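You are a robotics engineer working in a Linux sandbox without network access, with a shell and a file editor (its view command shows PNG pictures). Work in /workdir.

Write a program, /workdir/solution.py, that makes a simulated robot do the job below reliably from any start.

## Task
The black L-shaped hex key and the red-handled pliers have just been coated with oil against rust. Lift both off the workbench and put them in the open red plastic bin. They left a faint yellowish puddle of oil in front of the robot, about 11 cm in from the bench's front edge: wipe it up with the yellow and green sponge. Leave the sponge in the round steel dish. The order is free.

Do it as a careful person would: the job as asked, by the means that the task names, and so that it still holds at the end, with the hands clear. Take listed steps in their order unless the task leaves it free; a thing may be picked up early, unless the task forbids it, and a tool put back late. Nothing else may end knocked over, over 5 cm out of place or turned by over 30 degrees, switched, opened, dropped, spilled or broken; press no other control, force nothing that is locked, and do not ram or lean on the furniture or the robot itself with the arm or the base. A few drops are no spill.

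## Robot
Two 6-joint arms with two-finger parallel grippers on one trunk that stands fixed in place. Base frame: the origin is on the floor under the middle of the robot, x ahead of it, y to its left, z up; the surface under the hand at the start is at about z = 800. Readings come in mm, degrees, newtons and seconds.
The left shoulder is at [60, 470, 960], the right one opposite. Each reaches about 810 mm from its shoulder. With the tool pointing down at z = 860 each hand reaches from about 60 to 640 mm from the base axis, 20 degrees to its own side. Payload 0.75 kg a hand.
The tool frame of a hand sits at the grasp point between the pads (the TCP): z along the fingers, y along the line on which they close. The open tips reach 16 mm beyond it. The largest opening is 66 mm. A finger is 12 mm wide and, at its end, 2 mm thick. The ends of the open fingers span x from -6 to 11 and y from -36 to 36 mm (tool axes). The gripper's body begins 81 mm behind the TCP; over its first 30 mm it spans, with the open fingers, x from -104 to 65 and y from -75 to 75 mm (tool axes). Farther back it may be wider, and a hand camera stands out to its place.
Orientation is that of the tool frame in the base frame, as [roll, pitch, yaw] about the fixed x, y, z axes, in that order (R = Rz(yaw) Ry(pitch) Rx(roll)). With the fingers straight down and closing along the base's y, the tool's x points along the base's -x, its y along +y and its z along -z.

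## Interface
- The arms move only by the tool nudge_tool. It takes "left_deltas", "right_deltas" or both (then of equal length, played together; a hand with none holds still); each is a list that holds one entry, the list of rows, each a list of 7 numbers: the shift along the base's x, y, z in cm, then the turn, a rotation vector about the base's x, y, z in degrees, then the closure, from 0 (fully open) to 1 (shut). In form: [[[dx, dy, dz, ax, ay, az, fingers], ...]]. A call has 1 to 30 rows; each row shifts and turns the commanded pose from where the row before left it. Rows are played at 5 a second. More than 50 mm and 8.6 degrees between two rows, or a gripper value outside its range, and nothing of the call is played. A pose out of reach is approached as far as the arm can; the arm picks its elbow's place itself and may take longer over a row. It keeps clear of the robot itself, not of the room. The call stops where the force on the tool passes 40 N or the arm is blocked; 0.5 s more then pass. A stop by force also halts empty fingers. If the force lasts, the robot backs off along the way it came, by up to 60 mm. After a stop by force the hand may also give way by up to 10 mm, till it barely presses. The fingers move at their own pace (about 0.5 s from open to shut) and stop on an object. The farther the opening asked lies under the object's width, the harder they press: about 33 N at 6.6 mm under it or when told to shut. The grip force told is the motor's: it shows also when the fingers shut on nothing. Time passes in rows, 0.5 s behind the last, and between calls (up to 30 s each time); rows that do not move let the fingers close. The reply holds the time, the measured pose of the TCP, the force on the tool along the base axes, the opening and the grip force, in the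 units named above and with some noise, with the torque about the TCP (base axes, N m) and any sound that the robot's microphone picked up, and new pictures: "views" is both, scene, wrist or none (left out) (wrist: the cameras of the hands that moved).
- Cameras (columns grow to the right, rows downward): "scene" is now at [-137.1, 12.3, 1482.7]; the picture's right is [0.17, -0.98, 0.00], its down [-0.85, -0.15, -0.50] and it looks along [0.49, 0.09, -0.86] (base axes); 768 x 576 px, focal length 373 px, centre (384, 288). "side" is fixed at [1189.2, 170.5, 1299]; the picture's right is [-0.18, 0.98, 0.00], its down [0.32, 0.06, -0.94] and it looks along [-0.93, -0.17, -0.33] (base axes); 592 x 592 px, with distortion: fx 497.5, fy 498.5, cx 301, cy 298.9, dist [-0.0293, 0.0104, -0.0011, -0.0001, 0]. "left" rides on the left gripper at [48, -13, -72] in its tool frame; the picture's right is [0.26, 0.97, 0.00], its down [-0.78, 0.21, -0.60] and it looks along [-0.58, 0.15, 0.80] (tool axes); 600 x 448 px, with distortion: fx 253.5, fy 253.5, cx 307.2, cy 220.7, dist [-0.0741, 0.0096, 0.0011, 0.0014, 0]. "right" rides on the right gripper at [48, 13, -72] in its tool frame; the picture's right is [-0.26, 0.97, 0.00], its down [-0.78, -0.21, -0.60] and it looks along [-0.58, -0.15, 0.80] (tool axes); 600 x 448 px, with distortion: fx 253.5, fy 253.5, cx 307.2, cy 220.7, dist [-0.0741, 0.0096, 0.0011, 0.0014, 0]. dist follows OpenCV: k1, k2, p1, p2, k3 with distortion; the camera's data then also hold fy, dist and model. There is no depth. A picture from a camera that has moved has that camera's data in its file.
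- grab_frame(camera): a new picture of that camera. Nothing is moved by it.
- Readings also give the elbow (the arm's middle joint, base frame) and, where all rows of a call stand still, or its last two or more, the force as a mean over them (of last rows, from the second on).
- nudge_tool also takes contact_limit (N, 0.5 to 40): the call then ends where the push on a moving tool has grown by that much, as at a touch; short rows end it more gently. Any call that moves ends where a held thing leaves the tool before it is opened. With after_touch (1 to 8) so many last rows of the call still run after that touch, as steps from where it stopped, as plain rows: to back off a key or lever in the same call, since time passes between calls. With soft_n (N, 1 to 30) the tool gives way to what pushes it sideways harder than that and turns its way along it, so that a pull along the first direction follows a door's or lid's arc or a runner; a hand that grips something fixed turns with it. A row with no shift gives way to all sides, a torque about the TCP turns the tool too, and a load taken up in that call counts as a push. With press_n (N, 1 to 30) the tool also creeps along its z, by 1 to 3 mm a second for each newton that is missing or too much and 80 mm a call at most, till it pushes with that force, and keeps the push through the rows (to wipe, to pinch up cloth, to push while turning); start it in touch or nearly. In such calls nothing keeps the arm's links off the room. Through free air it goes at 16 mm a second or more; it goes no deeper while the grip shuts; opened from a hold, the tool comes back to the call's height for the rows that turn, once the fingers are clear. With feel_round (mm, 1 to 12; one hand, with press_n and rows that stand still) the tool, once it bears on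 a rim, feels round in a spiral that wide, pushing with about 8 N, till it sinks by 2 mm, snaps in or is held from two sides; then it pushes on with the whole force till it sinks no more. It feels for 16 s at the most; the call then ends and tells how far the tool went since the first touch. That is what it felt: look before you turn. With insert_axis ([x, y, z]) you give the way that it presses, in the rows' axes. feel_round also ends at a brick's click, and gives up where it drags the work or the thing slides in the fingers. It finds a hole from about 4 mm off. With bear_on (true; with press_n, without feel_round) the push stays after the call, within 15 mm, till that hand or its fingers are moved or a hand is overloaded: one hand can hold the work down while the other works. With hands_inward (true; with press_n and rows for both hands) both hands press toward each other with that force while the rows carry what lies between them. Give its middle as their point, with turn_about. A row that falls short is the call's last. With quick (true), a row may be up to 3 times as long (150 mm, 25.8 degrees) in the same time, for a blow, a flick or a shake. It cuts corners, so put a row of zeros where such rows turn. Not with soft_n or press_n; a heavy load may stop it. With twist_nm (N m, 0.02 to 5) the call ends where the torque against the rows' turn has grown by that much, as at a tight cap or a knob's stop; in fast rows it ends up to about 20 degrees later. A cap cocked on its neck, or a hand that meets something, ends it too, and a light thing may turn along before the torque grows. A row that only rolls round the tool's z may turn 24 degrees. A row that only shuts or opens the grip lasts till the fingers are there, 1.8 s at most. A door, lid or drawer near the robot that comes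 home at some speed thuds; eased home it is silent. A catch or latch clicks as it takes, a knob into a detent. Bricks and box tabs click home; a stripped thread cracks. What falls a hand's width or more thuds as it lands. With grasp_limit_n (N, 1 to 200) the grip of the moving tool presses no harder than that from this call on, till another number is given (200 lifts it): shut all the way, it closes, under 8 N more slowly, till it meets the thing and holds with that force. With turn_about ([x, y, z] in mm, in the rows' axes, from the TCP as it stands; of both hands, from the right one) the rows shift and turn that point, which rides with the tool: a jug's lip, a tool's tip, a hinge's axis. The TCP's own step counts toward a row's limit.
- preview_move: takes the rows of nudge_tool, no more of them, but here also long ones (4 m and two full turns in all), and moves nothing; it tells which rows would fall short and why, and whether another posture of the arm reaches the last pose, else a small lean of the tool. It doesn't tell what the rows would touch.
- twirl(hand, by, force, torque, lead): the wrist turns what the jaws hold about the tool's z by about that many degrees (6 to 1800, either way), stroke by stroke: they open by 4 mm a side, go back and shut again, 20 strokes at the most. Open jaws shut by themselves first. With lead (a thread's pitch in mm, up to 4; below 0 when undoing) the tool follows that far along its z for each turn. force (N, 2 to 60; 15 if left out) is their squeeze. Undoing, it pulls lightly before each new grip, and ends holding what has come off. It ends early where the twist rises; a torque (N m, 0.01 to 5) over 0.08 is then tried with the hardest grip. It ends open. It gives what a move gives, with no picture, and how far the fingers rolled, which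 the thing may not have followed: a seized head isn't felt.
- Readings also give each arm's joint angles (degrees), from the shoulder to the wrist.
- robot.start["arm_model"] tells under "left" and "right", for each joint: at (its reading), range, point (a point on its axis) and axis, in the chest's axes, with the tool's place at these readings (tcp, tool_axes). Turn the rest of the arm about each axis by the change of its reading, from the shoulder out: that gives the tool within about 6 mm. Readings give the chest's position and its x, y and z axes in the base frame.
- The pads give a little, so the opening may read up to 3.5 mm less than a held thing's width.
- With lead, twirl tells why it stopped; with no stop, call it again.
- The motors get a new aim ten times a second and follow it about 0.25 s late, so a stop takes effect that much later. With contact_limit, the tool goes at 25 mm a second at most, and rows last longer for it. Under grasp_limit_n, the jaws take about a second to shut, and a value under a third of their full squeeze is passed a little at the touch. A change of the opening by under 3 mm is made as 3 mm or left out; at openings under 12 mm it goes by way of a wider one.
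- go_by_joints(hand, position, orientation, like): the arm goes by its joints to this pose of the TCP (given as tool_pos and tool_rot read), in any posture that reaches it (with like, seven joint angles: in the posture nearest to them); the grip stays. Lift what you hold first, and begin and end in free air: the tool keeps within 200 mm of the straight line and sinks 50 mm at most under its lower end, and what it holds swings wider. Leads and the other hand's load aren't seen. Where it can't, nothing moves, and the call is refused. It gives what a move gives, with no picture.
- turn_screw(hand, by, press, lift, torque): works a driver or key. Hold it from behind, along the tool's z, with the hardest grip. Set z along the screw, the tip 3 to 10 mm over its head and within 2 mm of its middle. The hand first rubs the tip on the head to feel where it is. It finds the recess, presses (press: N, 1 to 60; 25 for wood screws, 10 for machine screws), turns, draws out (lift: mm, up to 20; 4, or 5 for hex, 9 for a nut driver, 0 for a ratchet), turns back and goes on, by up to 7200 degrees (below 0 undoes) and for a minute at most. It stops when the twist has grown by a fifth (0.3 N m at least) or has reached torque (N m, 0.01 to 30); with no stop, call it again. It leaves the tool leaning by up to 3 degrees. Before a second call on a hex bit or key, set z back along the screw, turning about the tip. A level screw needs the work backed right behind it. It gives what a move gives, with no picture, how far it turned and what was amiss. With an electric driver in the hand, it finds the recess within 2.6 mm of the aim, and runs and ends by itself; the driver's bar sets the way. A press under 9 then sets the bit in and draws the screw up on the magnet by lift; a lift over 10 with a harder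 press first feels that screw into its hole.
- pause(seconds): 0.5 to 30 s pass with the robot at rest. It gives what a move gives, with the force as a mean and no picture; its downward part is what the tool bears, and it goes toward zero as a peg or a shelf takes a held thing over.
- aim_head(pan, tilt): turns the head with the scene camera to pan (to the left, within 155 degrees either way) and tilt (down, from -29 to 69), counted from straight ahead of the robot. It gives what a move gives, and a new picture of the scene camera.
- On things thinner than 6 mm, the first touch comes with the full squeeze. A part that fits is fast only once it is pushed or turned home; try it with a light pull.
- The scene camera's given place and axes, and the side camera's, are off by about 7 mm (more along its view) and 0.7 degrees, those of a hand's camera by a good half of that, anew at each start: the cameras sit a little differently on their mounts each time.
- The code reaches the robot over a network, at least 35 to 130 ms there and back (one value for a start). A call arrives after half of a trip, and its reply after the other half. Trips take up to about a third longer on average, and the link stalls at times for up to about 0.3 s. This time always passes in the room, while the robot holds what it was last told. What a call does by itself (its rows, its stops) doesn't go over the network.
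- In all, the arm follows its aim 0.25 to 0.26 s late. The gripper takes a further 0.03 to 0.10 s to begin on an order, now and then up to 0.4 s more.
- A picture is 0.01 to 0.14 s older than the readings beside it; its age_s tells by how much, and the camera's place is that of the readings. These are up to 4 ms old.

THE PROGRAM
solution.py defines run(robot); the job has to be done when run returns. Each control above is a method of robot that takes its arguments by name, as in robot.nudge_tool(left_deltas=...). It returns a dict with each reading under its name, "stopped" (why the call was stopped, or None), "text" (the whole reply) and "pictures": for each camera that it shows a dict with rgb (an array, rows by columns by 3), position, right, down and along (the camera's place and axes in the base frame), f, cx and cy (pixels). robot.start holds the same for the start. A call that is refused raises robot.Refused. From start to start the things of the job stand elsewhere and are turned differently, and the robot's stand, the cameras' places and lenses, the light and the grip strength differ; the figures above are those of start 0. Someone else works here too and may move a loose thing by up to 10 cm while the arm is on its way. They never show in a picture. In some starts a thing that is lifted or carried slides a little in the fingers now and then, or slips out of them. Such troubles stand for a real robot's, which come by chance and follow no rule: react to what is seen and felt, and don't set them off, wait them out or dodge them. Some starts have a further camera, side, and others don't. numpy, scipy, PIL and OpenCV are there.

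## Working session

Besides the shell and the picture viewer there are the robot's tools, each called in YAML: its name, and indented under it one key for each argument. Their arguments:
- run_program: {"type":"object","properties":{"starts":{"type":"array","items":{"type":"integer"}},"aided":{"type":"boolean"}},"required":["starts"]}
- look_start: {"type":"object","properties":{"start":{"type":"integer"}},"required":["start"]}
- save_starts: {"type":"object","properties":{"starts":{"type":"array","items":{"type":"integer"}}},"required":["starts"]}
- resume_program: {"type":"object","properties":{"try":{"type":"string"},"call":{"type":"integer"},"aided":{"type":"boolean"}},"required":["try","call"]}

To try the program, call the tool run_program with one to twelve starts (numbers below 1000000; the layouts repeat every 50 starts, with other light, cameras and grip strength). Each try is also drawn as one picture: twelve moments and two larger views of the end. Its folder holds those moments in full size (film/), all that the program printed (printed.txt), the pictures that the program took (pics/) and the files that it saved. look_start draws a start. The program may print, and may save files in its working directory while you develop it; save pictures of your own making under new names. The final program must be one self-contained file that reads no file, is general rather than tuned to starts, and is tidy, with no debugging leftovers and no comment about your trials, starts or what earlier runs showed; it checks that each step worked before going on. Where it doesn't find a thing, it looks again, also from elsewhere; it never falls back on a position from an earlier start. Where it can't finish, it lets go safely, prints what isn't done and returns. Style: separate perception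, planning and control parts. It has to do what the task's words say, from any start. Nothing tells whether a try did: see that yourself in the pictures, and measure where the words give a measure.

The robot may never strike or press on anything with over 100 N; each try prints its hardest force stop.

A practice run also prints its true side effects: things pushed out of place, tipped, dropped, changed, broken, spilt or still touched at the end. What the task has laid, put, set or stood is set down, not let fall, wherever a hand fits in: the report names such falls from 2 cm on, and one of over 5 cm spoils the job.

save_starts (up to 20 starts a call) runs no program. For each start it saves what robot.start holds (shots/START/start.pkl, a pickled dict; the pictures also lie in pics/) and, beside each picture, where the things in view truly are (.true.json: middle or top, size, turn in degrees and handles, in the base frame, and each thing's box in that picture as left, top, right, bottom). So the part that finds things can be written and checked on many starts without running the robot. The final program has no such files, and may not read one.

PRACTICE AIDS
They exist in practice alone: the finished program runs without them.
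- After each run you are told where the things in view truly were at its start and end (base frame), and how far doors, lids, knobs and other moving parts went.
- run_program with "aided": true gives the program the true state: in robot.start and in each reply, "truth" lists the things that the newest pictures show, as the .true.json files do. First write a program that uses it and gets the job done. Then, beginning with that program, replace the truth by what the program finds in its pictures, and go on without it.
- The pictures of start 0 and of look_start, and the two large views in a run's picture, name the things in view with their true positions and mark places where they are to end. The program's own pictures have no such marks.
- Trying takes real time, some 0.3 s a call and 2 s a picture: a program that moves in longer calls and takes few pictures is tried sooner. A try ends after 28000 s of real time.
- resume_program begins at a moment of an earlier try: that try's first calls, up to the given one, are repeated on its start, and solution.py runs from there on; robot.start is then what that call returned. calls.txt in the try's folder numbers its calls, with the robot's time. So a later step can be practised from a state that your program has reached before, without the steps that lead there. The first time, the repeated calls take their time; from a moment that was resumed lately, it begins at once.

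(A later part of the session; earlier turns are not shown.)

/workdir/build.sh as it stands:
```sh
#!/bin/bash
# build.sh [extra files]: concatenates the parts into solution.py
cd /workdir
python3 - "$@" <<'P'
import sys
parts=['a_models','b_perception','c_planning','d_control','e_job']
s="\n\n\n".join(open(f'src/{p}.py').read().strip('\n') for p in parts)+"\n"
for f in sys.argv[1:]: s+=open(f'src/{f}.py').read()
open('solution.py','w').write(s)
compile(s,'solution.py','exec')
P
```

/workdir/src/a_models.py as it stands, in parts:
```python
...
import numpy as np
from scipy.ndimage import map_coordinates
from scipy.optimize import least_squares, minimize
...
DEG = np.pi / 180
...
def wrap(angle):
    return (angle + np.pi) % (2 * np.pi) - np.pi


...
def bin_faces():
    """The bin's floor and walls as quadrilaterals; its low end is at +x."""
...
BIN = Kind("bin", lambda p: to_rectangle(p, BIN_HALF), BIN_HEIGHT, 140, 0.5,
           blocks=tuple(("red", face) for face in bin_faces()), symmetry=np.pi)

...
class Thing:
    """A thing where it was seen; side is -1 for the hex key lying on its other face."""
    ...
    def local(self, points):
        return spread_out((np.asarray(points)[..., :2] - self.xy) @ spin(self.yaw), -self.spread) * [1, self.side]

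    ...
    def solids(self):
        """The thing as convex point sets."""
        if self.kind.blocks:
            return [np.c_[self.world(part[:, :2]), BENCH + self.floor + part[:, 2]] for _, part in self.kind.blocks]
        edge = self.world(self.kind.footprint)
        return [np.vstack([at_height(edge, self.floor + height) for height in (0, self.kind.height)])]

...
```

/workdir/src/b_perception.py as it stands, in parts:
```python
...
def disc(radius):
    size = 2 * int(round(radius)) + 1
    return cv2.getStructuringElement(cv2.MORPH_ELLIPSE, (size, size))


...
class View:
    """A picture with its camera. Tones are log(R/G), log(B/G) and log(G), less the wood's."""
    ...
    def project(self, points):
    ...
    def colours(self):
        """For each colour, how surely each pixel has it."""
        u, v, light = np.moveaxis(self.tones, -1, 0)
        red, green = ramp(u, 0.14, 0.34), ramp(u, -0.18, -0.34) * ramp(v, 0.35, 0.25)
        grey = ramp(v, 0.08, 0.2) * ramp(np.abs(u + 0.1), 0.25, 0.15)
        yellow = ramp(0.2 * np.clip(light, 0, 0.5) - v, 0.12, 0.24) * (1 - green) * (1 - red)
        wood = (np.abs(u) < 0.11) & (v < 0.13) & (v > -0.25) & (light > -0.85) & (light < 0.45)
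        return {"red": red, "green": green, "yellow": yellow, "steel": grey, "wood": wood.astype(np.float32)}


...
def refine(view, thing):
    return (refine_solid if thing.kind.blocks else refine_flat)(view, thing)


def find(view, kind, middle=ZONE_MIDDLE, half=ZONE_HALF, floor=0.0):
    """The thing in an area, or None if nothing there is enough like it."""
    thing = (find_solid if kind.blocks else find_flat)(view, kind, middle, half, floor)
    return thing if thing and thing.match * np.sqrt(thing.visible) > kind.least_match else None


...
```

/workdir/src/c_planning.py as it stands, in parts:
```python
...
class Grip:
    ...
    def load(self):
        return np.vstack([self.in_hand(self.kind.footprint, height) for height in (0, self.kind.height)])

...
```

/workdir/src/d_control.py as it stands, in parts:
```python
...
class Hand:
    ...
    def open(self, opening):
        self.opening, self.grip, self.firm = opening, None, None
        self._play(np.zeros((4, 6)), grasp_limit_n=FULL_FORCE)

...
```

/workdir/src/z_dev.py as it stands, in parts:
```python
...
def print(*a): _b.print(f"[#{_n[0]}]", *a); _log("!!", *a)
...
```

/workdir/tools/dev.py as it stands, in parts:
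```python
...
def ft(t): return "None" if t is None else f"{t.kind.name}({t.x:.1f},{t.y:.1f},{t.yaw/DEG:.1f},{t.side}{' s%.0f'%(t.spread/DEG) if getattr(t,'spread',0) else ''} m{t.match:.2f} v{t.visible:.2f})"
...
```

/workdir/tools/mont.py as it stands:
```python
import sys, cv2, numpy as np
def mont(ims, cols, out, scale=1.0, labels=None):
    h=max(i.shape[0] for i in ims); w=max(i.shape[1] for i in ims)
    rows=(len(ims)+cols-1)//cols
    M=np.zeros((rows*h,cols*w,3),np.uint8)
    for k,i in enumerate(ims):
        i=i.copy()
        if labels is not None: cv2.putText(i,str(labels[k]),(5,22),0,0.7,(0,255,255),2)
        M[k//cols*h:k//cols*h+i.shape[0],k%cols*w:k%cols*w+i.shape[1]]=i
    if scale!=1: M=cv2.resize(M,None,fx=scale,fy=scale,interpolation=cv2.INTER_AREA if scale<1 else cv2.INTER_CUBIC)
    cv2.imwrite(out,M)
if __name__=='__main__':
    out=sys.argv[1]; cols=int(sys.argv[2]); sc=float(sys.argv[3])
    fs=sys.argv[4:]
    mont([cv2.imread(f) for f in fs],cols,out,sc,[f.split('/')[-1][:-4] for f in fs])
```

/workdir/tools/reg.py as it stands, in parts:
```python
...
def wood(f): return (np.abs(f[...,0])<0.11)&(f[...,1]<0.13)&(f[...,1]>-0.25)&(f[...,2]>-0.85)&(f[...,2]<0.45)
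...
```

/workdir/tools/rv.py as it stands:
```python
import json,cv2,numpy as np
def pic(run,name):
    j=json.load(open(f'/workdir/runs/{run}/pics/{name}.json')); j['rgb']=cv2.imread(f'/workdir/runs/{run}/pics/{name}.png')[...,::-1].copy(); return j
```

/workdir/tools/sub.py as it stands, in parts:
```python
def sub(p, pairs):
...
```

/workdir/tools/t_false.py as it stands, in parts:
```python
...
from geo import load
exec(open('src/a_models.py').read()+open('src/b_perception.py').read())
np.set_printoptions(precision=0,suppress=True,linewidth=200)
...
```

```bash
cd /workdir && sed -n 420,545p runs/024_start5/log.txt | grep -v "^      goal\|track bin\|track dish" | cut -c1-230; cat tools/hp.py; ls runs/024_start5 runs/024_start5/film
```

```text
    #196 t279 left 2 rows [ 0.6  0.8 -8. ]  -> w 49.8 g 31.8 F [0.4, -0.5, 9.5]  
    #197 t280 left 2 rows [-0.2  0.1 -8. ]  -> w 49.8 g 32.0 F [-1.8, -0.8, 21.7]  
    #198 t281 left 2 rows [0.  0.  8.2]  -> w 49.8 g 32.1 F [-0.4, 0.7, 3.8]  
  RELEASE pliers z 833.1 load low 801 high 873
    #199 t283 left 4 rows [0. 0. 0.] {'grasp_limit_n': 200.0} -> w 60.7 g 0.0 F [0.7, 0.7, 1.7]  
    #200 t284 left 2 rows [ 0.  0. 12.]  -> w 60.7 g 0.2 F [-1.4, 0.3, -8.6]  
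    #201 t285 left 2 rows [ 5.5 -3.6 12. ]  -> w 60.7 g 0.1 F [0.2, -1.4, -9.0]  
    #202 t286 left 2 rows [ 1.  -0.2 12. ]  -> w 60.7 g 0.1 F [-0.1, -0.9, -10.2]  
    #203 t287 left 2 rows [-2.6  0.9 12. ]  -> w 60.7 g 0.1 F [1.8, -0.5, -10.4]  
    #204 t289 left 6 rows [ -0.2   0.  107.8]  -> w 60.7 g 0.0 F [1.9, 0.0, -9.3]  
    #205 t290 left 1 rows [0. 0. 0.] {'views': 'wrist'} -> w 60.7 g 0.0 F [1.4, -0.2, -8.9]  
  look left ok=True shift [-10.5  -1.2  -9.5] twist [ 0.6  1.  -0.4] pose [364.2 303.  977.8] [ 18.3   3.2 -10.5] offs [array([ 1.3, -3.5, -4.4])]
  in bin pliers False pliers(313.3,329.8,276.3,1 s25 m0.40 v0.53)
SEARCH pliers
    #206 t293 left 6 rows [-96.4  74.9 101.8]  -> w 60.7 g 0.1 F [2.1, -2.0, -7.9]  
  track sponge0(340.9,-282.5,46.7,1 m0.76 v1.00) -> sponge0(340.3,-282.5,46.6,1 m0.76 v1.00)
  survey #207 moved=True bin(355.5,302.0,18.1,1 m0.81 v1.00) sponge0(340.9,-282.5,46.7,1 m0.76 v1.00) dish(481.4,-240.2,9.3,1 m0.86 v1.00) pliers(261.6,193.2,275.0,1 s16 m0.61 v0.51)
TAKE left pliers at (10, 0) turn 0 lean 16 roll 4 open 66 cost 23.6 [262.5 183.  803.7] [275.   16.3  -2.6]
    #208 t302 left 16 rows [ -10.3 -199.9 -110. ]  -> w 65.7 g 0.0 F [-6.8, 13.4, -6.1]  
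  track sponge0(340.9,-282.5,46.7,1 m0.76 v1.00) -> sponge0(341.2,-282.0,46.9,1 m0.75 v1.00)
  track pliers(261.6,193.2,275.0,1 s16 m0.61 v0.51) -> pliers(261.8,193.4,275.3,1 s15 m0.62 v0.51)
  survey #209 moved=False 
    #210 t306 left 1 rows [0. 0. 0.] {'views': 'wrist'} -> w 65.7 g 0.1 F [-5.2, 10.9, -4.0]  
  look left ok=True shift [-4.4 -0.4 -9.5] twist [ 0.7  0.5 -0.4] pose [264.1 188.1 982.8] [-85.   14.8  -2.7] offs [array([ 0.2, -3.6, -5.1])]
  track pliers(261.6,193.2,275.0,1 s16 m0.61 v0.51) -> pliers(254.8,201.8,274.9,1 s16 m0.43 v0.50)
    #211 t308 left 3 rows [ -8.4   3.2 -15.2]  -> w 65.7 g 0.0 F [0.9, -1.0, 6.3]  
    #212 t309 left 2 rows [ -1.2   1.1 -15.1]  -> w 65.7 g 0.1 F [1.2, -0.8, 7.4]  
    #213 t310 left 2 rows [ -0.5   0.3 -15. ]  -> w 65.7 g 0.1 F [1.2, -0.8, 6.7]  
    #214 t311 left 2 rows [ -0.8   0.9 -15. ]  -> w 65.7 g 0.1 F [1.1, -1.7, 5.8]  
    #215 t312 left 2 rows [  2.    0.1 -15. ]  -> w 65.5 g 0.1 F [0.1, -2.5, 7.7]  
    #216 t313 left 2 rows [  0.3   0.6 -15. ]  -> w 65.7 g 0.2 F [1.1, -2.0, 6.4]  
    #217 t314 left 2 rows [-0.1  0.3 -8. ]  -> w 65.7 g 0.4 F [-0.2, -2.9, 7.0]  
    #218 t315 left 2 rows [ 0.1 -0.1 -8. ]  -> w 65.7 g 0.1 F [0.1, -2.4, 6.4]  
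    #219 t316 left 2 rows [-0.4  0.1 -8. ]  -> w 65.7 g 0.0 F [0.3, -1.7, 6.5]  
    #220 t318 left 2 rows [-0.3  0.1 -8. ]  -> w 65.7 g 0.1 F [0.5, -2.3, 7.0]  
    #221 t319 left 2 rows [ 0.1 -0.1 -4.4]  -> w 65.7 g 0.0 F [0.8, -2.3, 6.8]  
    #222 t319 left 1 rows [0. 0. 0.] {'views': 'wrist'} -> w 65.7 g 0.0 F [0.4, 0.1, 5.4]  
  look left ok=True shift [-4.5 -0.3 -4.4] twist [ 1.   0.6 -0.3] pose [255.2 192.1 865. ] [-84.8  16.5  -2.4] offs [array([ 0.2, -3.6, -5.1])]
  track pliers(254.8,201.8,274.9,1 s16 m0.43 v0.50) -> pliers(255.0,201.7,273.2,1 s16 m0.41 v0.34)
    #223 t321 left 2 rows [ 0.  -0.5 -8. ]  -> w 65.7 g 0.1 F [1.7, -2.7, 5.6]  
    #224 t322 left 2 rows [-1.4 -0.  -8. ]  -> w 65.7 g 0.0 F [2.3, -2.1, 6.3]  
    #225 t323 left 2 rows [ 0.1  0.7 -8. ]  -> w 65.7 g 0.0 F [0.7, -2.5, 6.0]  
    #226 t324 left 2 rows [ 0.   0.4 -8. ]  -> w 65.7 g 0.0 F [0.4, -1.7, 5.3]  
    #227 t325 left 1 rows [0. 0. 0.] {'views': 'wrist'} -> w 65.7 g 0.1 F [-0.1, -1.4, 6.1]  
  look left ok=False shift [-4.5 -0.3 -4.4] twist [ 1.   0.6 -0.3] pose [255.8 191.4 833.3] [-86.8  16.4  -2.9] offs [array([ 0.2, -3.6, -5.1])]
  track pliers(255.0,201.7,273.2,1 s16 m0.41 v0.34) -> pliers(253.4,203.4,272.2,1 s17 m0.40 v0.27)
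    #228 t327 left 2 rows [-2.2  1.9 -8. ]  -> w 65.7 g 0.1 F [0.8, -2.7, 7.1]  
    #229 t328 left 2 rows [-0.5 -0.5 -5. ]  -> w 65.7 g 0.0 F [1.5, -1.3, 6.3]  
    #230 t329 left 2 rows [ 0.6 -0.8 -8. ]  -> w 65.7 g 0.0 F [-1.2, -1.2, 16.1]  
    #231 t330 left 1 rows [0.  0.  5.4]  -> w 65.7 g 0.1 F [-1.1, 2.2, 6.0]  
!! Looking again: the left hand met something on its way down.
!! Looking again: the pliers can't be reached.
    #232 t331 left 2 rows [ 0.  0. 12.]  -> w 65.7 g 0.0 F [-1.5, 2.2, -6.2]  
    #233 t332 left 2 rows [ 2.3 -4.6 12.2]  -> w 65.7 g 0.1 F [0.1, 1.2, -9.1]  
    #234 t333 left 2 rows [ 1.7 -2.7 12.1]  -> w 65.7 g 0.0 F [-0.1, 1.2, -9.5]  
    #235 t334 left 2 rows [-0.4  0.4 12. ]  -> w 65.7 g 0.0 F [1.5, 1.2, -10.2]  
    #236 t335 left 2 rows [-0.7  0.3 12. ]  -> w 65.7 g 0.1 F [0.8, 1.6, -10.6]  
    #237 t337 left 7 rows [  0.1   0.5 129.1]  -> w 65.7 g 0.0 F [0.6, -1.1, -9.3]  
    #238 t341 left 16 rows [ 12.4 199.2  90.8]  -> w 65.7 g 0.0 F [2.0, -1.6, -8.7]  
  track sponge0(340.9,-282.5,46.7,1 m0.76 v1.00) -> sponge0(340.9,-282.1,47.1,1 m0.76 v1.00)
  track pliers(253.4,203.4,272.2,1 s17 m0.40 v0.27) -> pliers(259.4,196.4,272.5,1 s17 m0.63 v0.50)
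  survey #239 moved=False 
!! Looking again: the pliers can't be reached.
  track sponge0(340.9,-282.5,46.7,1 m0.76 v1.00) -> sponge0(341.1,-282.0,46.9,1 m0.76 v1.00)
  track pliers(253.4,203.4,272.2,1 s17 m0.40 v0.27) -> pliers(259.4,196.4,272.5,1 s17 m0.63 v0.50)
  survey #240 moved=False 
!! Looking again: the pliers can't be reached.
  track sponge0(340.9,-282.5,46.7,1 m0.76 v1.00) -> sponge0(340.6,-282.5,46.8,1 m0.75 v1.00)
  track pliers(253.4,203.4,272.2,1 s17 m0.40 v0.27) -> pliers(259.3,196.5,272.4,1 s17 m0.63 v0.50)
  survey #241 moved=False 
  track sponge0(340.9,-282.5,46.7,1 m0.76 v1.00) -> sponge0(340.6,-282.6,45.9,1 m0.75 v1.00)
  track pliers(253.4,203.4,272.2,1 s17 m0.40 v0.27) -> pliers(259.3,196.5,272.4,1 s17 m0.63 v0.50)
  survey #242 moved=False 
  puddle [322.2 -58.1] area 5880 strength 0.091
TAKE right sponge at (0, 0) turn 0 lean -8 roll 0 open 66 cost 0.7 [ 340.9 -282.5  809. ] [46.7  5.8 -5.5]
    #245 t360 right 10 rows [  72.2   99.1 -193.5]  -> w 65.9 g 0.0 F [1.9, 1.1, 6.7]  
"""hp.py run n1 n2 ...: montage of the hand pictures taken at my call numbers (or a grep word)"""
import sys,re,glob,cv2
sys.path.insert(0,'/workdir/tools')
from mont import mont
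def table(run):
    L=open(f'/workdir/runs/{run}/log.txt').read()
    calls=[int(n) for n in re.findall(r"#(\d+) t\d+ \w+ 1 rows [^\n]*'views'",L)]
    files=[f for f in sorted(glob.glob(f'/workdir/runs/{run}/pics/*.png')) if re.search('left|right',f.split('/')[-1])]
    return dict(zip(calls,files[len(files)-len(calls):])),L
if __name__=='__main__':
    ims=[];labs=[]
    for spec in sys.argv[1:]:
        run,*what=spec.split(':'); t,L=table(run)
        for w in what:
            for n in ([int(w)] if w.isdigit() else [int(x) for x in re.findall(w+r"[^\n]*#(\d+)",L)]):
                ims.append(cv2.imread(t[n])); labs.append(f"{run[-7:]} {n}")
    cols=4 if len(ims)>6 else 3
    mont(ims,cols,'/workdir/view/m.png',0.75 if len(ims)>6 else 1,labs)
runs/024_start5:
calls.txt
film
film.png
ground.png
held045.png
held112.png
held177.png
held311.png
held353.png
held417.png
held489.png
log.txt
oil1.png
oil2.png
pics
printed.txt
solution.py

runs/024_start5/film:
00_0s.png
01_58s.png
02_122s.png
03_175s.png
04_293s.png
05_352s.png
06_420s.png
07_522s.png
08_619s.png
09_699s.png
10_771s.png
11_774s.png
```

```bash
cd /workdir && python3 tools/hp.py 024_start5:177:205:210:222:227; ls runs/024_start5/pics | sed -n 20,60p
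```

```text
022_left.png
028_left.json
028_left.png
054_scene.json
054_scene.png
055_left.json
055_left.png
074_scene.json
074_scene.png
092_left.json
092_left.png
096_scene.json
096_scene.png
097_right.json
097_right.png
104_right.json
104_right.png
110_right.json
110_right.png
133_scene.json
133_scene.png
134_right.json
134_right.png
144_scene.json
144_scene.png
164_scene.json
164_scene.png
165_left.json
165_left.png
176_left.json
176_left.png
181_left.json
181_left.png
205_scene.json
205_scene.png
206_left.json
206_left.png
223_scene.json
223_scene.png
236_left.json
236_left.png
```

View /workdir/view/m.png

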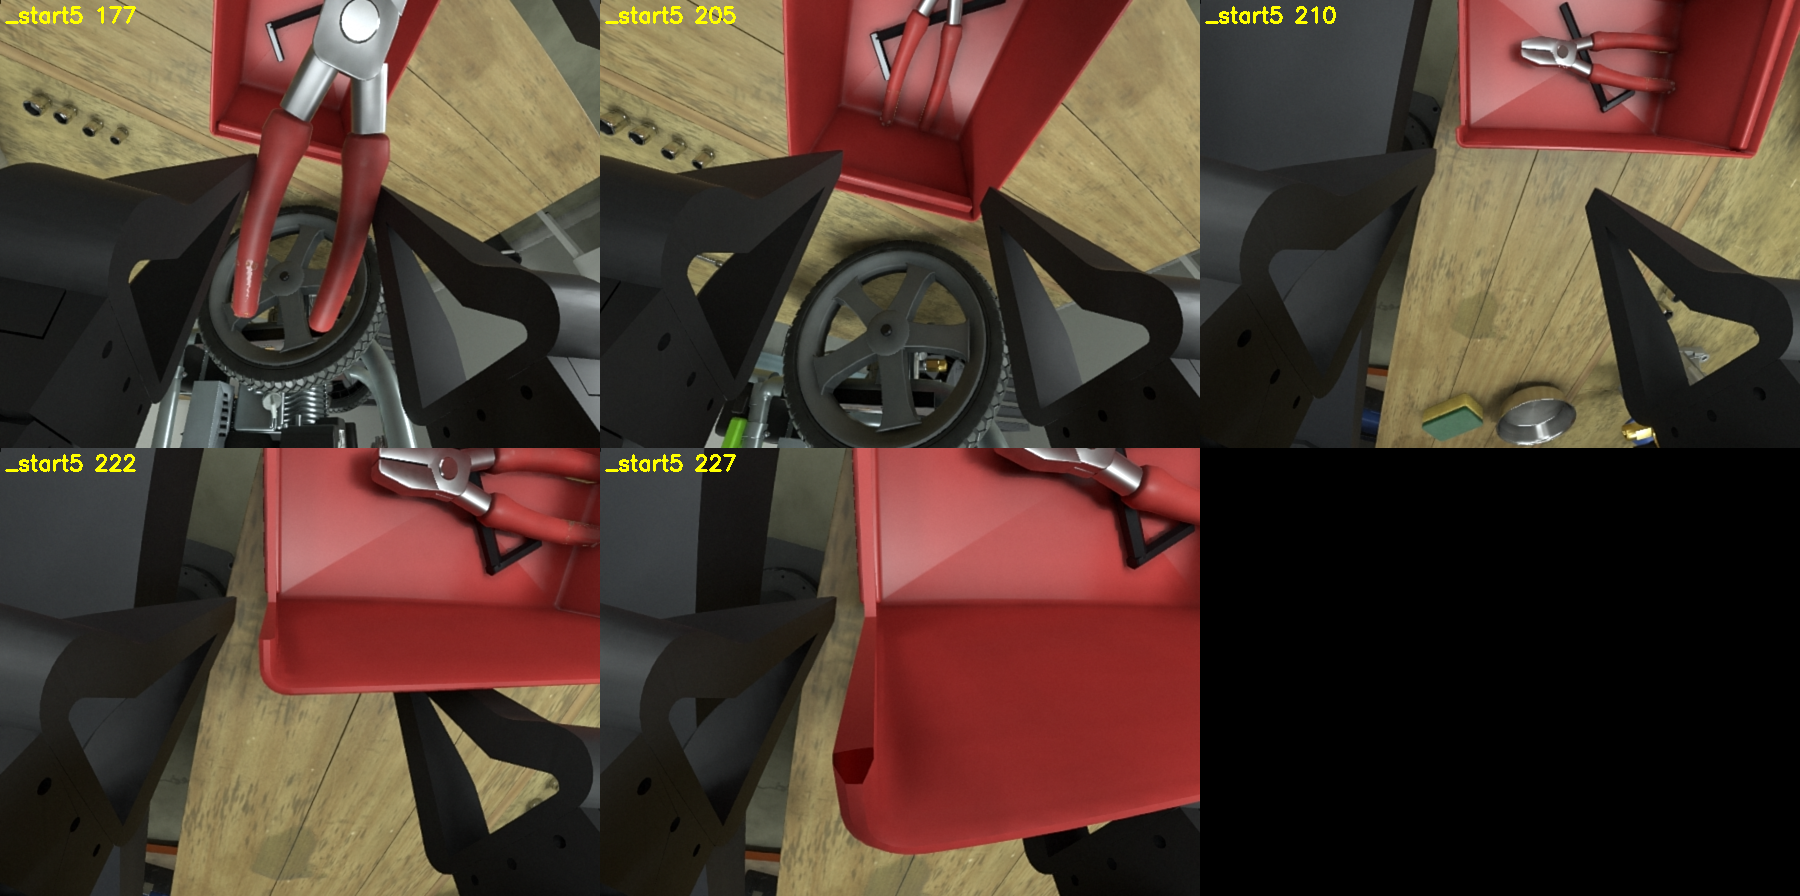

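```bash
cd /workdir && cat tools/dev.py; ./build.sh; ls runs/024_start5/pics | grep scene.png | head -20; head -8 runs/024_start5/log.txt | cut -c1-250; grep -n "track bin" runs/024_start5/log.txt | head -20 | cut -c1-200; cat runs/024_start5/printed.txt | head -30
```

```text
"""helpers for offline work on saved runs"""
import sys, json, glob, cv2, numpy as np
sys.path.insert(0,'/workdir/tools')
from mont import mont
_src="\n\n".join(open(f'/workdir/src/{p}.py').read() for p in ['a_models','b_perception','c_planning','d_control','e_job'])
exec(compile(_src,'sol','exec'),globals())
from rv import pic
np.set_printoptions(precision=2,suppress=True,linewidth=200)
def ft(t): return "None" if t is None else f"{t.kind.name}({t.x:.1f},{t.y:.1f},{t.yaw/DEG:.1f},{t.side}{' s%.0f'%(t.spread/DEG) if getattr(t,'spread',0) else ''} m{t.match:.2f} v{t.visible:.2f})"
def hand_view(run,name,ref):
    p=pic(run,name); v=View(p,ref.wood_tone)
    dark=(cv2.morphologyEx((v.rgb.max(2)<70).astype(np.uint8),cv2.MORPH_OPEN,disc(14)))
    v.clear[cv2.dilate(dark,disc(6))>0]=0
    ok=register(v,ref,12,4*DEG)
    return v,ok
def top(v,xy,half,height,step=0.5):
    g=Grid(xy,half,step); return g,v.from_above(v.rgb,g,height)[...,::-1].copy()
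def draw(im,g,pts,col=(0,255,255)):
    for i,j in g.index(pts): cv2.circle(im,(int(round(j)),int(round(i))),1,col,-1)
000_scene.png
004_scene.png
005_scene.png
006_scene.png
009_scene.png
054_scene.png
074_scene.png
096_scene.png
133_scene.png
144_scene.png
164_scene.png
205_scene.png
223_scene.png
238_scene.png
240_scene.png
272_scene.png
273_scene.png
274_scene.png
275_scene.png
276_scene.png
    #1 t3 left 13 rows [-16.4 321.6 -14.7]  -> w 65.9 g 0.1 F [11.2, -4.3, 6.2]  
      goal [ 265.  380. 1080.] [-25.   0.   0.] err [ 2.9 -1.2  4.5] [ 0.1 -0.9  0.7]
    #2 t6 right 8 rows [ -25.9 -181.6  -16. ]  -> w 65.9 g 0.1 F [9.6, 5.2, 6.9]  
      goal [ 265. -380. 1080.] [25.  0.  0.] err [2.5 1.2 3. ] [-0.   0.6  0.5]
  survey #4 moved=True bin(355.5,302.0,18.1,1 m0.81 v1.00) sponge0(340.9,-282.5,46.7,1 m0.76 v1.00) dish(481.4,-240.2,9.3,1 m0.86 v1.00) pliers(412.3,-74.8,0.5,1 m0.76 v1.00) hex key(490.5,5.8,98.2,-1 m0.72 v1.00)
  edge 212.0
TAKE left hex key at (42, 0) turn 180 lean -24 roll 0 open 38 cost 7.0 [484.5  47.3 802. ] [278.2 -23.8  -3.4]
    #6 t25 left 16 rows [ 212.4 -328.3 -120. ]  -> w 65.9 g 0.0 F [-17.0, 14.6, -4.4]  
10:  track bin(355.5,302.0,18.1,1 m0.81 v1.00) -> bin(355.9,301.9,17.6,1 m0.81 v0.99)
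90:  track bin(355.5,302.0,18.1,1 m0.81 v1.00) -> bin(356.6,301.1,18.0,1 m0.82 v0.98)
127:  track bin(355.5,302.0,18.1,1 m0.81 v1.00) -> bin(352.2,301.3,17.9,1 m0.74 v0.44)
168:  track bin(355.5,302.0,18.1,1 m0.81 v1.00) -> bin(356.1,301.1,17.7,1 m0.80 v1.00)
237:  track bin(355.5,302.0,18.1,1 m0.81 v1.00) -> bin(355.8,301.4,17.5,1 m0.80 v1.00)
259:  track bin(355.5,302.0,18.1,1 m0.81 v1.00) -> bin(356.2,300.9,18.0,1 m0.80 v1.00)
298:  track bin(355.5,302.0,18.1,1 m0.81 v1.00) -> bin(353.8,303.7,17.2,1 m0.79 v0.47)
377:  track bin(355.5,302.0,18.1,1 m0.81 v1.00) -> bin(355.5,302.6,18.0,1 m0.82 v0.90)
413:  track bin(355.5,302.0,18.1,1 m0.81 v1.00) -> bin(354.0,301.7,17.8,1 m0.73 v0.42)
445:  track bin(355.5,302.0,18.1,1 m0.81 v1.00) -> bin(357.0,301.2,18.0,1 m0.77 v1.00)
452:  track bin(355.5,302.0,18.1,1 m0.81 v1.00) -> bin(356.2,300.2,17.8,1 m0.74 v0.57)
520:  track bin(355.5,302.0,18.1,1 m0.81 v1.00) -> bin(357.7,303.3,18.0,1 m0.76 v1.00)
526:  track bin(355.5,302.0,18.1,1 m0.81 v1.00) -> bin(358.2,303.5,18.0,1 m0.77 v1.00)
532:  track bin(355.5,302.0,18.1,1 m0.81 v1.00) -> bin(358.1,302.6,17.4,1 m0.77 v1.00)
537:  track bin(355.5,302.0,18.1,1 m0.81 v1.00) -> bin(358.2,303.5,18.0,1 m0.77 v1.00)
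546:  track bin(355.5,302.0,18.1,1 m0.81 v1.00) -> bin(357.7,303.3,18.0,1 m0.76 v1.00)
624:  track bin(355.5,302.0,18.1,1 m0.81 v1.00) -> bin(358.2,303.5,18.0,1 m0.77 v1.00)
633:  track bin(355.5,302.0,18.1,1 m0.81 v1.00) -> bin(357.7,303.3,18.0,1 m0.76 v1.00)
694:  track bin(355.5,302.0,18.1,1 m0.81 v1.00) -> bin(358.2,303.6,18.1,1 m0.77 v1.00)
708:  track bin(355.5,302.0,18.1,1 m0.81 v1.00) -> bin(358.2,303.5,18.0,1 m0.77 v1.00)
[#231] Looking again: the left hand met something on its way down.
[#231] Looking again: the pliers can't be reached.
[#239] Looking again: the pliers can't be reached.
[#240] Looking again: the pliers can't be reached.
[#277] Looking again: a finger landed on the sponge.
[#280] Looking again: something on the bench has moved.
[#343] Looking again: the sponge slid in the fingers.
[#379] Looking again: something on the bench has moved.
[#521] Not done: the pliers in the bin.
```

```bash
cd /workdir && cat tools/rv.py | head -30; ls shots | head -60 | tr '\n' ' '; python3 - <<'P'
import json,glob
for f in glob.glob('/workdir/shots/5/**/*.true.json',recursive=True)[:1]:
    for t in json.load(open(f)) if isinstance(json.load(open(f)),list) else json.load(open(f)).get('things',[]):
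        if 'bin' in t['name']: print(t)
P
cat > /tmp/t1.py <<'P'
import sys; sys.path.insert(0,'/workdir/tools')
from dev import *
ims=[]
for name in ('004_scene','238_scene'):
    v=View(pic('024_start5',name))
    b=Thing(BIN,355.5,302,18.1*DEG)
    im=cv2.resize(v.rgb[...,::-1],None,fx=4,fy=4,interpolation=cv2.INTER_CUBIC)
    for part in b.solids():
        cv2.polylines(im,[cv2.convexHull(((v.project(part)+0.5)*4).astype(np.int32))],True,(0,255,255),1)
    c=v.project(np.r_[b.xy,860])*4
    ims.append(im[int(c[1])-400:int(c[1])+400,int(c[0])-400:int(c[0])+400])
cv2.imwrite('/workdir/view/m.png',np.hstack(ims))
P
python3 /tmp/t1.py
```

```text
import json,cv2,numpy as np
def pic(run,name):
    j=json.load(open(f'/workdir/runs/{run}/pics/{name}.json')); j['rgb']=cv2.imread(f'/workdir/runs/{run}/pics/{name}.png')[...,::-1].copy(); return j
0 1 10 11 12 13 14 15 16 17 18 19 2 20 21 22 23 24 25 26 27 28 29 3 4 5 6 7 8 9 {'name': 'parts bin', 'centre': [332.0, 294.0, 862.0], 'size': [150.0, 235.0, 125.0], 'yaw': -74.0, 'tilt': 0, 'foot_top_z': [800.0, 925.0], 'handles': [[222.0, 262.0, 865.0]], 'box': [412, 314, 560, 445]}
```

View /workdir/view/m.png

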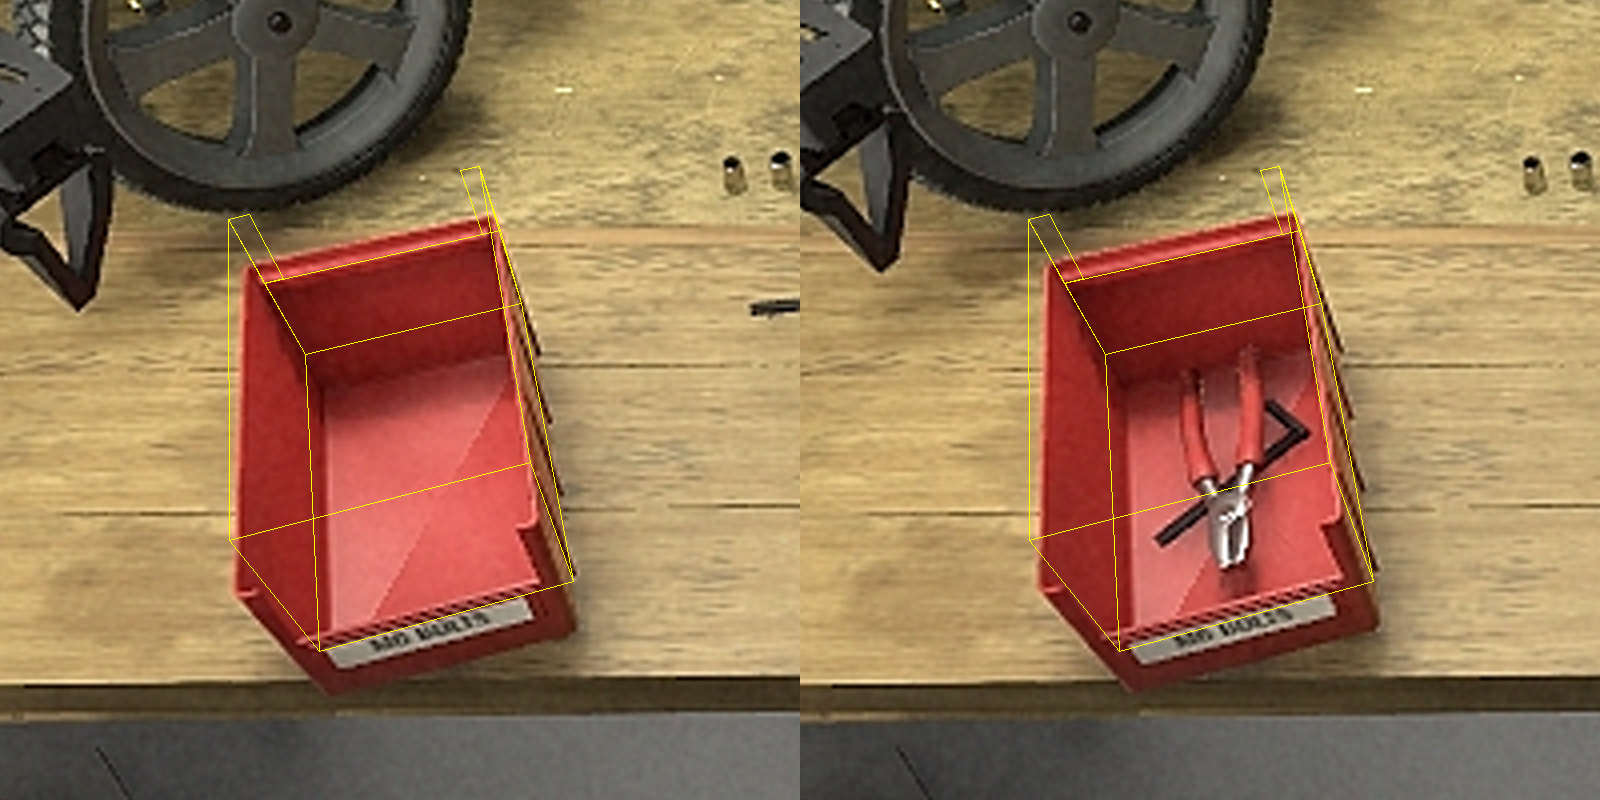

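```bash
cd /workdir && cat > tools/t_bin.py <<'P'
import sys,re,os,time; sys.path.insert(0,'/workdir/tools')
from dev import *
import pickle
def truth(s):
    for f in glob.glob(f'/workdir/shots/{s}/**/*.true.json',recursive=True):
        j=json.load(open(f)); j=j if isinstance(j,list) else j['things']
        for t in j:
            if t['name']=='parts bin':
                c=np.array(t['centre'][:2]); 
                if 'handles' in t: h=np.array(t['handles'][0][:2])-c; y=(t['yaw']-90)*DEG; y+=np.pi*(h@[np.cos(y),np.sin(y)]<0); return Thing(BIN,*c,y)
cases=[]
seen=set()
for r in sorted(os.listdir('/workdir/runs'))[::-1]:
    m=re.match(r'\d+_start(\d+)$',r)
    if not m or m[1] in seen: continue
    fs=sorted(glob.glob(f'/workdir/runs/{r}/pics/00[3-6]_scene.json'))
    if fs: seen.add(m[1]); cases.append((int(m[1]),pic(r,os.path.basename(fs[0])[:-5]),r))
if 'shots' in sys.argv:
    cases=[(s,pickle.load(open(f'/workdir/shots/{s}/start.pkl','rb'))['pictures']['scene'],'shot') for s in range(30)]
for s,p,r in sorted(cases,key=lambda c:c[0]):
    t0=time.time(); v=View(p); b=find(v,BIN); T=truth(s%50)
    if b is None: print(s,r,None); continue
    print(s,r,ft(b),'err',b.xy-T.xy,'local',T.local(b.xy),'dyaw %.1f'%(wrap(b.yaw-T.yaw)/DEG),'true yaw %.0f'%(wrap(T.yaw)/DEG),'%.1fs'%(time.time()-t0))
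P
python3 tools/t_bin.py
```

```text
0 024_start0 bin(378.0,309.4,83.3,1 m0.91 v1.00) err [7.98 0.36] local [ 1.19 -7.9 ] dyaw -0.7 true yaw 84 0.3s
1 009_start1 bin(355.6,305.6,276.4,1 m0.93 v1.00) err [-1.39  2.62] local [-2.75 -1.11] dyaw 0.4 true yaw -84 0.3s
2 027_start2 bin(353.6,281.1,250.5,1 m0.86 v1.00) err [11.59  3.06] local [-6.67  9.96] dyaw -0.5 true yaw -109 0.3s
3 021_start3 bin(382.1,83.5,269.8,1 m0.93 v1.00) err [10.13  3.53] local [-3.36 10.19] dyaw -1.2 true yaw -89 0.3s
4 009_start4 bin(389.7,200.1,89.6,1 m0.94 v1.00) err [8.69 1.07] local [ 1.22 -8.67] dyaw 0.6 true yaw 89 0.3s
5 024_start5 bin(355.6,302.2,18.3,1 m0.80 v1.00) err [23.64  8.19] local [-24.98  -1.36] dyaw -177.7 true yaw -164 0.3s
6 024_start6 bin(367.4,206.2,328.8,1 m0.86 v1.00) err [ -6.61 -14.78] local [-1.95 16.07] dyaw 179.8 true yaw 149 0.3s
7 027_start7 bin(324.4,193.0,240.8,1 m0.86 v1.00) err [12.44 -7.95] local [ 1.44 14.7 ] dyaw -2.2 true yaw -117 0.3s
8 027_start8 bin(333.3,337.9,295.8,1 m0.94 v1.00) err [-0.69 15.92] local [-14.61   6.36] dyaw -0.2 true yaw -64 0.3s
9 024_start9 bin(338.7,321.1,-9.8,1 m0.93 v1.00) err [18.67  9.09] local [16.81 12.2 ] dyaw 0.2 true yaw -10 0.3s
10 018_start10 bin(315.2,148.4,-8.4,1 m0.83 v1.00) err [6.22 2.45] local [5.63 3.59] dyaw 2.6 true yaw -11 0.3s
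11 006_start11 bin(330.2,250.6,86.6,1 m0.90 v1.00) err [-0.77 16.57] local [16.51  1.64] dyaw -0.4 true yaw 87 0.3s
12 027_start12 bin(287.8,153.2,276.9,1 m0.95 v1.00) err [-12.18   2.23] local [ -3.49 -11.88] dyaw 0.9 true yaw -84 0.3s
24 020_start24 bin(379.7,148.1,301.1,1 m0.93 v1.00) err [14.75  1.1 ] local [ 6.65 13.21] dyaw 0.1 true yaw -59 0.3s
25 020_start25 bin(429.2,278.9,324.6,1 m0.94 v1.00) err [ 3.15 15.88] local [-6.78 14.7 ] dyaw 0.6 true yaw -36 0.3s
```

```bash
cd /workdir && python3 - <<'P'
import sys; sys.path.insert(0,'tools')
from sub import sub
sub('src/a_models.py',[('from scipy.ndimage import map_coordinates','from scipy.ndimage import binary_fill_holes, map_coordinates'),
 ('blocks=tuple(("red", face) for face in bin_faces())','blocks=tuple(("within red", face) for face in bin_faces())')])
sub('src/b_perception.py',[('''        return {"red": red, "green": green, "yellow": yellow, "steel": grey, "wood": wood.astype(np.float32)}''',
'''        framed = binary_fill_holes(red > 0.3) & ~binary_fill_holes(red <= 0.3)
        return {"red": red, "within red": np.maximum(red, cv2.erode(binary_fill_holes(red > 0.3).astype(np.float32), disc(1))),
                "green": green, "yellow": yellow, "steel": grey, "wood": wood.astype(np.float32)}''')])
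s=open('src/b_perception.py').read().replace("        framed = binary_fill_holes(red > 0.3) & ~binary_fill_holes(red <= 0.3)\n","")
open('src/b_perception.py','w').write(s)
P
python3 tools/t_bin.py; python3 tools/t_bin.py shots
```

```text
0 024_start0 bin(378.3,309.4,82.7,1 m0.91 v1.00) err [8.33 0.44] local [ 1.31 -8.24] dyaw -1.3 true yaw 84 0.3s
1 009_start1 bin(355.6,305.6,276.4,1 m0.93 v1.00) err [-1.39  2.62] local [-2.75 -1.11] dyaw 0.4 true yaw -84 0.3s
2 027_start2 bin(354.7,282.9,250.0,1 m0.91 v1.00) err [12.74  4.89] local [-8.77 10.45] dyaw -1.0 true yaw -109 0.3s
3 021_start3 bin(382.1,83.5,269.8,1 m0.93 v1.00) err [10.13  3.53] local [-3.36 10.19] dyaw -1.2 true yaw -89 0.3s
4 009_start4 bin(389.7,199.9,89.5,1 m0.94 v1.00) err [8.66 0.89] local [ 1.04 -8.64] dyaw 0.5 true yaw 89 0.3s
5 024_start5 bin(324.4,289.1,198.0,1 m0.87 v1.00) err [-7.57 -4.88] local [8.62 2.6 ] dyaw 2.0 true yaw -164 0.3s
6 024_start6 bin(369.3,205.2,327.5,1 m0.85 v1.00) err [ -4.7  -15.79] local [-4.1  15.96] dyaw 178.5 true yaw 149 0.3s
7 027_start7 bin(324.4,191.9,240.1,1 m0.91 v1.00) err [12.38 -9.09] local [ 2.48 15.16] dyaw -2.9 true yaw -117 0.3s
8 027_start8 bin(333.3,337.9,295.8,1 m0.94 v1.00) err [-0.69 15.92] local [-14.61   6.36] dyaw -0.2 true yaw -64 0.3s
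9 024_start9 bin(338.1,321.0,-9.8,1 m0.93 v1.00) err [18.09  9.05] local [16.24 12.05] dyaw 0.2 true yaw -10 0.3s
10 018_start10 bin(315.4,148.2,-8.7,1 m0.89 v1.00) err [6.35 2.22] local [5.81 3.39] dyaw 2.3 true yaw -11 0.3s
11 006_start11 bin(330.0,249.6,87.2,1 m0.92 v1.00) err [-0.97 15.61] local [15.54  1.78] dyaw 0.2 true yaw 87 0.3s
12 027_start12 bin(287.8,153.2,276.9,1 m0.95 v1.00) err [-12.18   2.23] local [ -3.49 -11.88] dyaw 0.9 true yaw -84 0.3s
24 020_start24 bin(379.7,148.1,301.1,1 m0.93 v1.00) err [14.75  1.1 ] local [ 6.65 13.21] dyaw 0.1 true yaw -59 0.3s
25 020_start25 bin(429.2,278.9,324.6,1 m0.94 v1.00) err [ 3.18 15.91] local [-6.78 14.74] dyaw 0.6 true yaw -36 0.3s
0 shot bin(377.5,310.0,83.5,1 m0.92 v1.00) err [7.47 1.01] local [ 1.78 -7.32] dyaw -0.5 true yaw 84 0.3s
1 shot bin(358.6,306.7,276.1,1 m0.94 v1.00) err [1.57 3.67] local [-3.48  1.95] dyaw 0.1 true yaw -84 0.3s
2 shot bin(353.1,285.4,250.3,1 m0.90 v1.00) err [11.07  7.44] local [-10.64   8.05] dyaw -0.7 true yaw -109 0.3s
3 shot bin(379.6,84.7,269.9,1 m0.92 v1.00) err [7.58 4.67] local [-4.53  7.66] dyaw -1.1 true yaw -89 0.3s
4 shot bin(394.0,198.7,89.5,1 m0.94 v1.00) err [12.99 -0.35] local [ -0.12 -12.99] dyaw 0.5 true yaw 89 0.3s
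5 shot bin(324.7,290.5,198.2,1 m0.87 v1.00) err [-7.26 -3.47] local [7.94 1.33] dyaw 2.2 true yaw -164 0.3s
6 shot bin(366.5,206.9,329.2,1 m0.84 v1.00) err [ -7.47 -14.12] local [-0.87 15.95] dyaw -179.8 true yaw 149 0.3s
7 shot bin(324.3,191.2,240.5,1 m0.90 v1.00) err [12.31 -9.82] local [ 3.16 15.43] dyaw -2.5 true yaw -117 0.4s
8 shot bin(331.0,335.1,295.7,1 m0.95 v1.00) err [-2.99 13.09] local [-13.08   3.05] dyaw -0.3 true yaw -64 0.3s
9 shot bin(337.2,322.7,-10.0,1 m0.94 v1.00) err [17.22 10.68] local [15.1  13.51] dyaw 0.0 true yaw -10 0.3s
10 shot bin(312.9,147.7,-8.6,1 m0.89 v1.00) err [3.9  1.66] local [3.51 2.37] dyaw 2.4 true yaw -11 0.3s
11 shot bin(330.3,250.4,86.4,1 m0.91 v1.00) err [-0.65 16.44] local [16.38  1.51] dyaw -0.6 true yaw 87 0.3s
12 shot bin(287.7,152.4,277.2,1 m0.95 v1.00) err [-12.28   1.45] local [ -2.73 -12.06] dyaw 1.2 true yaw -84 0.3s
13 shot bin(356.5,194.4,232.2,1 m0.92 v1.00) err [-3.46  3.41] local [-0.56 -4.82] dyaw 0.2 true yaw -128 0.3s
14 shot bin(339.4,255.4,-1.4,1 m0.93 v1.00) err [4.36 4.36] local [4.2  4.51] dyaw 0.6 true yaw -2 0.3s
15 shot bin(364.1,290.6,79.2,1 m0.92 v1.00) err [-0.9   0.57] local [0.39 0.99] dyaw 0.2 true yaw 79 0.3s
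16 shot bin(288.6,236.5,107.0,1 m0.84 v1.00) err [-13.45   1.47] local [ -5.55 -12.33] dyaw 179.0 true yaw -72 0.3s
17 shot bin(389.9,253.0,302.2,1 m0.93 v1.00) err [4.88 6.97] local [-3.19  7.89] dyaw -0.8 true yaw -57 0.3s
18 shot bin(365.1,238.3,147.4,1 m0.87 v1.00) err [-4.86  1.33] local [4.8  1.54] dyaw 0.4 true yaw 147 0.3s
19 shot bin(287.0,261.5,277.8,1 m0.90 v1.00) err [5.02 0.52] local [0.1  5.05] dyaw 0.8 true yaw -83 0.3s
20 shot bin(321.5,286.6,146.9,1 m0.93 v1.00) err [ 5.49 -9.44] local [-9.66  5.1 ] dyaw -1.1 true yaw 148 0.3s
21 shot bin(337.5,171.9,188.9,1 m0.93 v1.00) err [5.53 1.88] local [-5.73 -1.09] dyaw 0.9 true yaw -172 0.3s
22 shot bin(315.2,314.1,268.7,1 m0.87 v1.00) err [ 0.16 10.08] local [-10.08  -0.01] dyaw -0.3 true yaw -91 0.3s
23 shot bin(359.7,313.8,184.3,1 m0.87 v1.00) err [-4.34 -5.24] local [4.43 5.17] dyaw 3.3 true yaw -179 0.3s
24 shot bin(378.2,148.5,301.0,1 m0.92 v1.00) err [13.25  1.51] local [ 5.52 12.13] dyaw -0.0 true yaw -59 0.3s
25 shot bin(426.7,279.0,324.7,1 m0.86 v1.00) err [ 0.73 16.  ] local [-8.81 13.38] dyaw 0.7 true yaw -36 0.3s
26 shot bin(341.0,292.6,98.1,1 m0.89 v1.00) err [-7.99 13.56] local [14.54  6.02] dyaw 0.1 true yaw 98 0.3s
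27 shot bin(350.9,208.2,264.3,1 m0.94 v1.00) err [-4.1  6.2] local [-5.73 -4.73] dyaw 0.3 true yaw -96 0.4s
28 shot bin(339.5,307.8,169.4,1 m0.95 v1.00) err [ 6.5  22.83] local [ -2.03 -23.65] dyaw 0.4 true yaw 169 0.3s
29 shot bin(381.5,324.8,313.5,1 m0.86 v1.00) err [ 0.54 -3.16] local [ 2.71 -1.71] dyaw 1.5 true yaw -48 0.3s
```

```bash
cd /workdir && cat > /tmp/t2.py <<'P'
import sys; sys.path.insert(0,'/workdir/tools')
from dev import *
import pickle
ims=[];labs=[]
for s in map(int,sys.argv[1:]):
    v=View(pickle.load(open(f'/workdir/shots/{s}/start.pkl','rb'))['pictures']['scene'])
    b=find(v,BIN)
    f=refine(v,refine(v,replace(b,yaw=b.yaw+np.pi)))
    print(s,ft(b),ft(f))
    im=cv2.resize(v.rgb[...,::-1],None,fx=3,fy=3,interpolation=cv2.INTER_CUBIC)
    for t,col in ((b,(0,255,255)),):
        for part in t.solids():
            cv2.polylines(im,[cv2.convexHull(((v.project(part)+0.5)*3).astype(np.int32))],True,col,1)
    c=v.project(np.r_[b.xy,860])*3
    im=cv2.copyMakeBorder(im,300,300,300,300,cv2.BORDER_CONSTANT)
    ims.append(im[int(c[1])+50:int(c[1])+550,int(c[0]):int(c[0])+600]); labs.append(str(s))
mont(ims,3,'/workdir/view/m.png',1,labs)
P
python3 /tmp/t2.py 6 16 18 22 23 25 29 5 10
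```

```text
6 bin(366.5,206.9,329.2,1 m0.84 v1.00) bin(361.3,207.6,509.0,1 m0.81 v1.00)
16 bin(288.6,236.5,107.0,1 m0.84 v1.00) bin(289.6,231.9,288.0,1 m0.82 v1.00)
18 bin(365.1,238.3,147.4,1 m0.87 v1.00) bin(367.8,237.3,327.7,1 m0.87 v1.00)
22 bin(315.2,314.1,268.7,1 m0.87 v1.00) bin(315.9,320.0,448.3,1 m0.87 v1.00)
23 bin(359.7,313.8,184.3,1 m0.87 v1.00) bin(362.6,313.6,362.2,1 m0.85 v1.00)
25 bin(426.7,279.0,324.7,1 m0.86 v1.00) bin(426.1,278.8,504.4,1 m0.78 v1.00)
29 bin(381.5,324.8,313.5,1 m0.86 v1.00) bin(380.4,325.2,493.0,1 m0.80 v1.00)
5 bin(324.7,290.5,198.2,1 m0.87 v1.00) bin(328.3,292.5,377.7,1 m0.85 v1.00)
10 bin(312.9,147.7,-8.6,1 m0.89 v1.00) bin(313.2,148.2,171.2,1 m0.73 v1.00)
```

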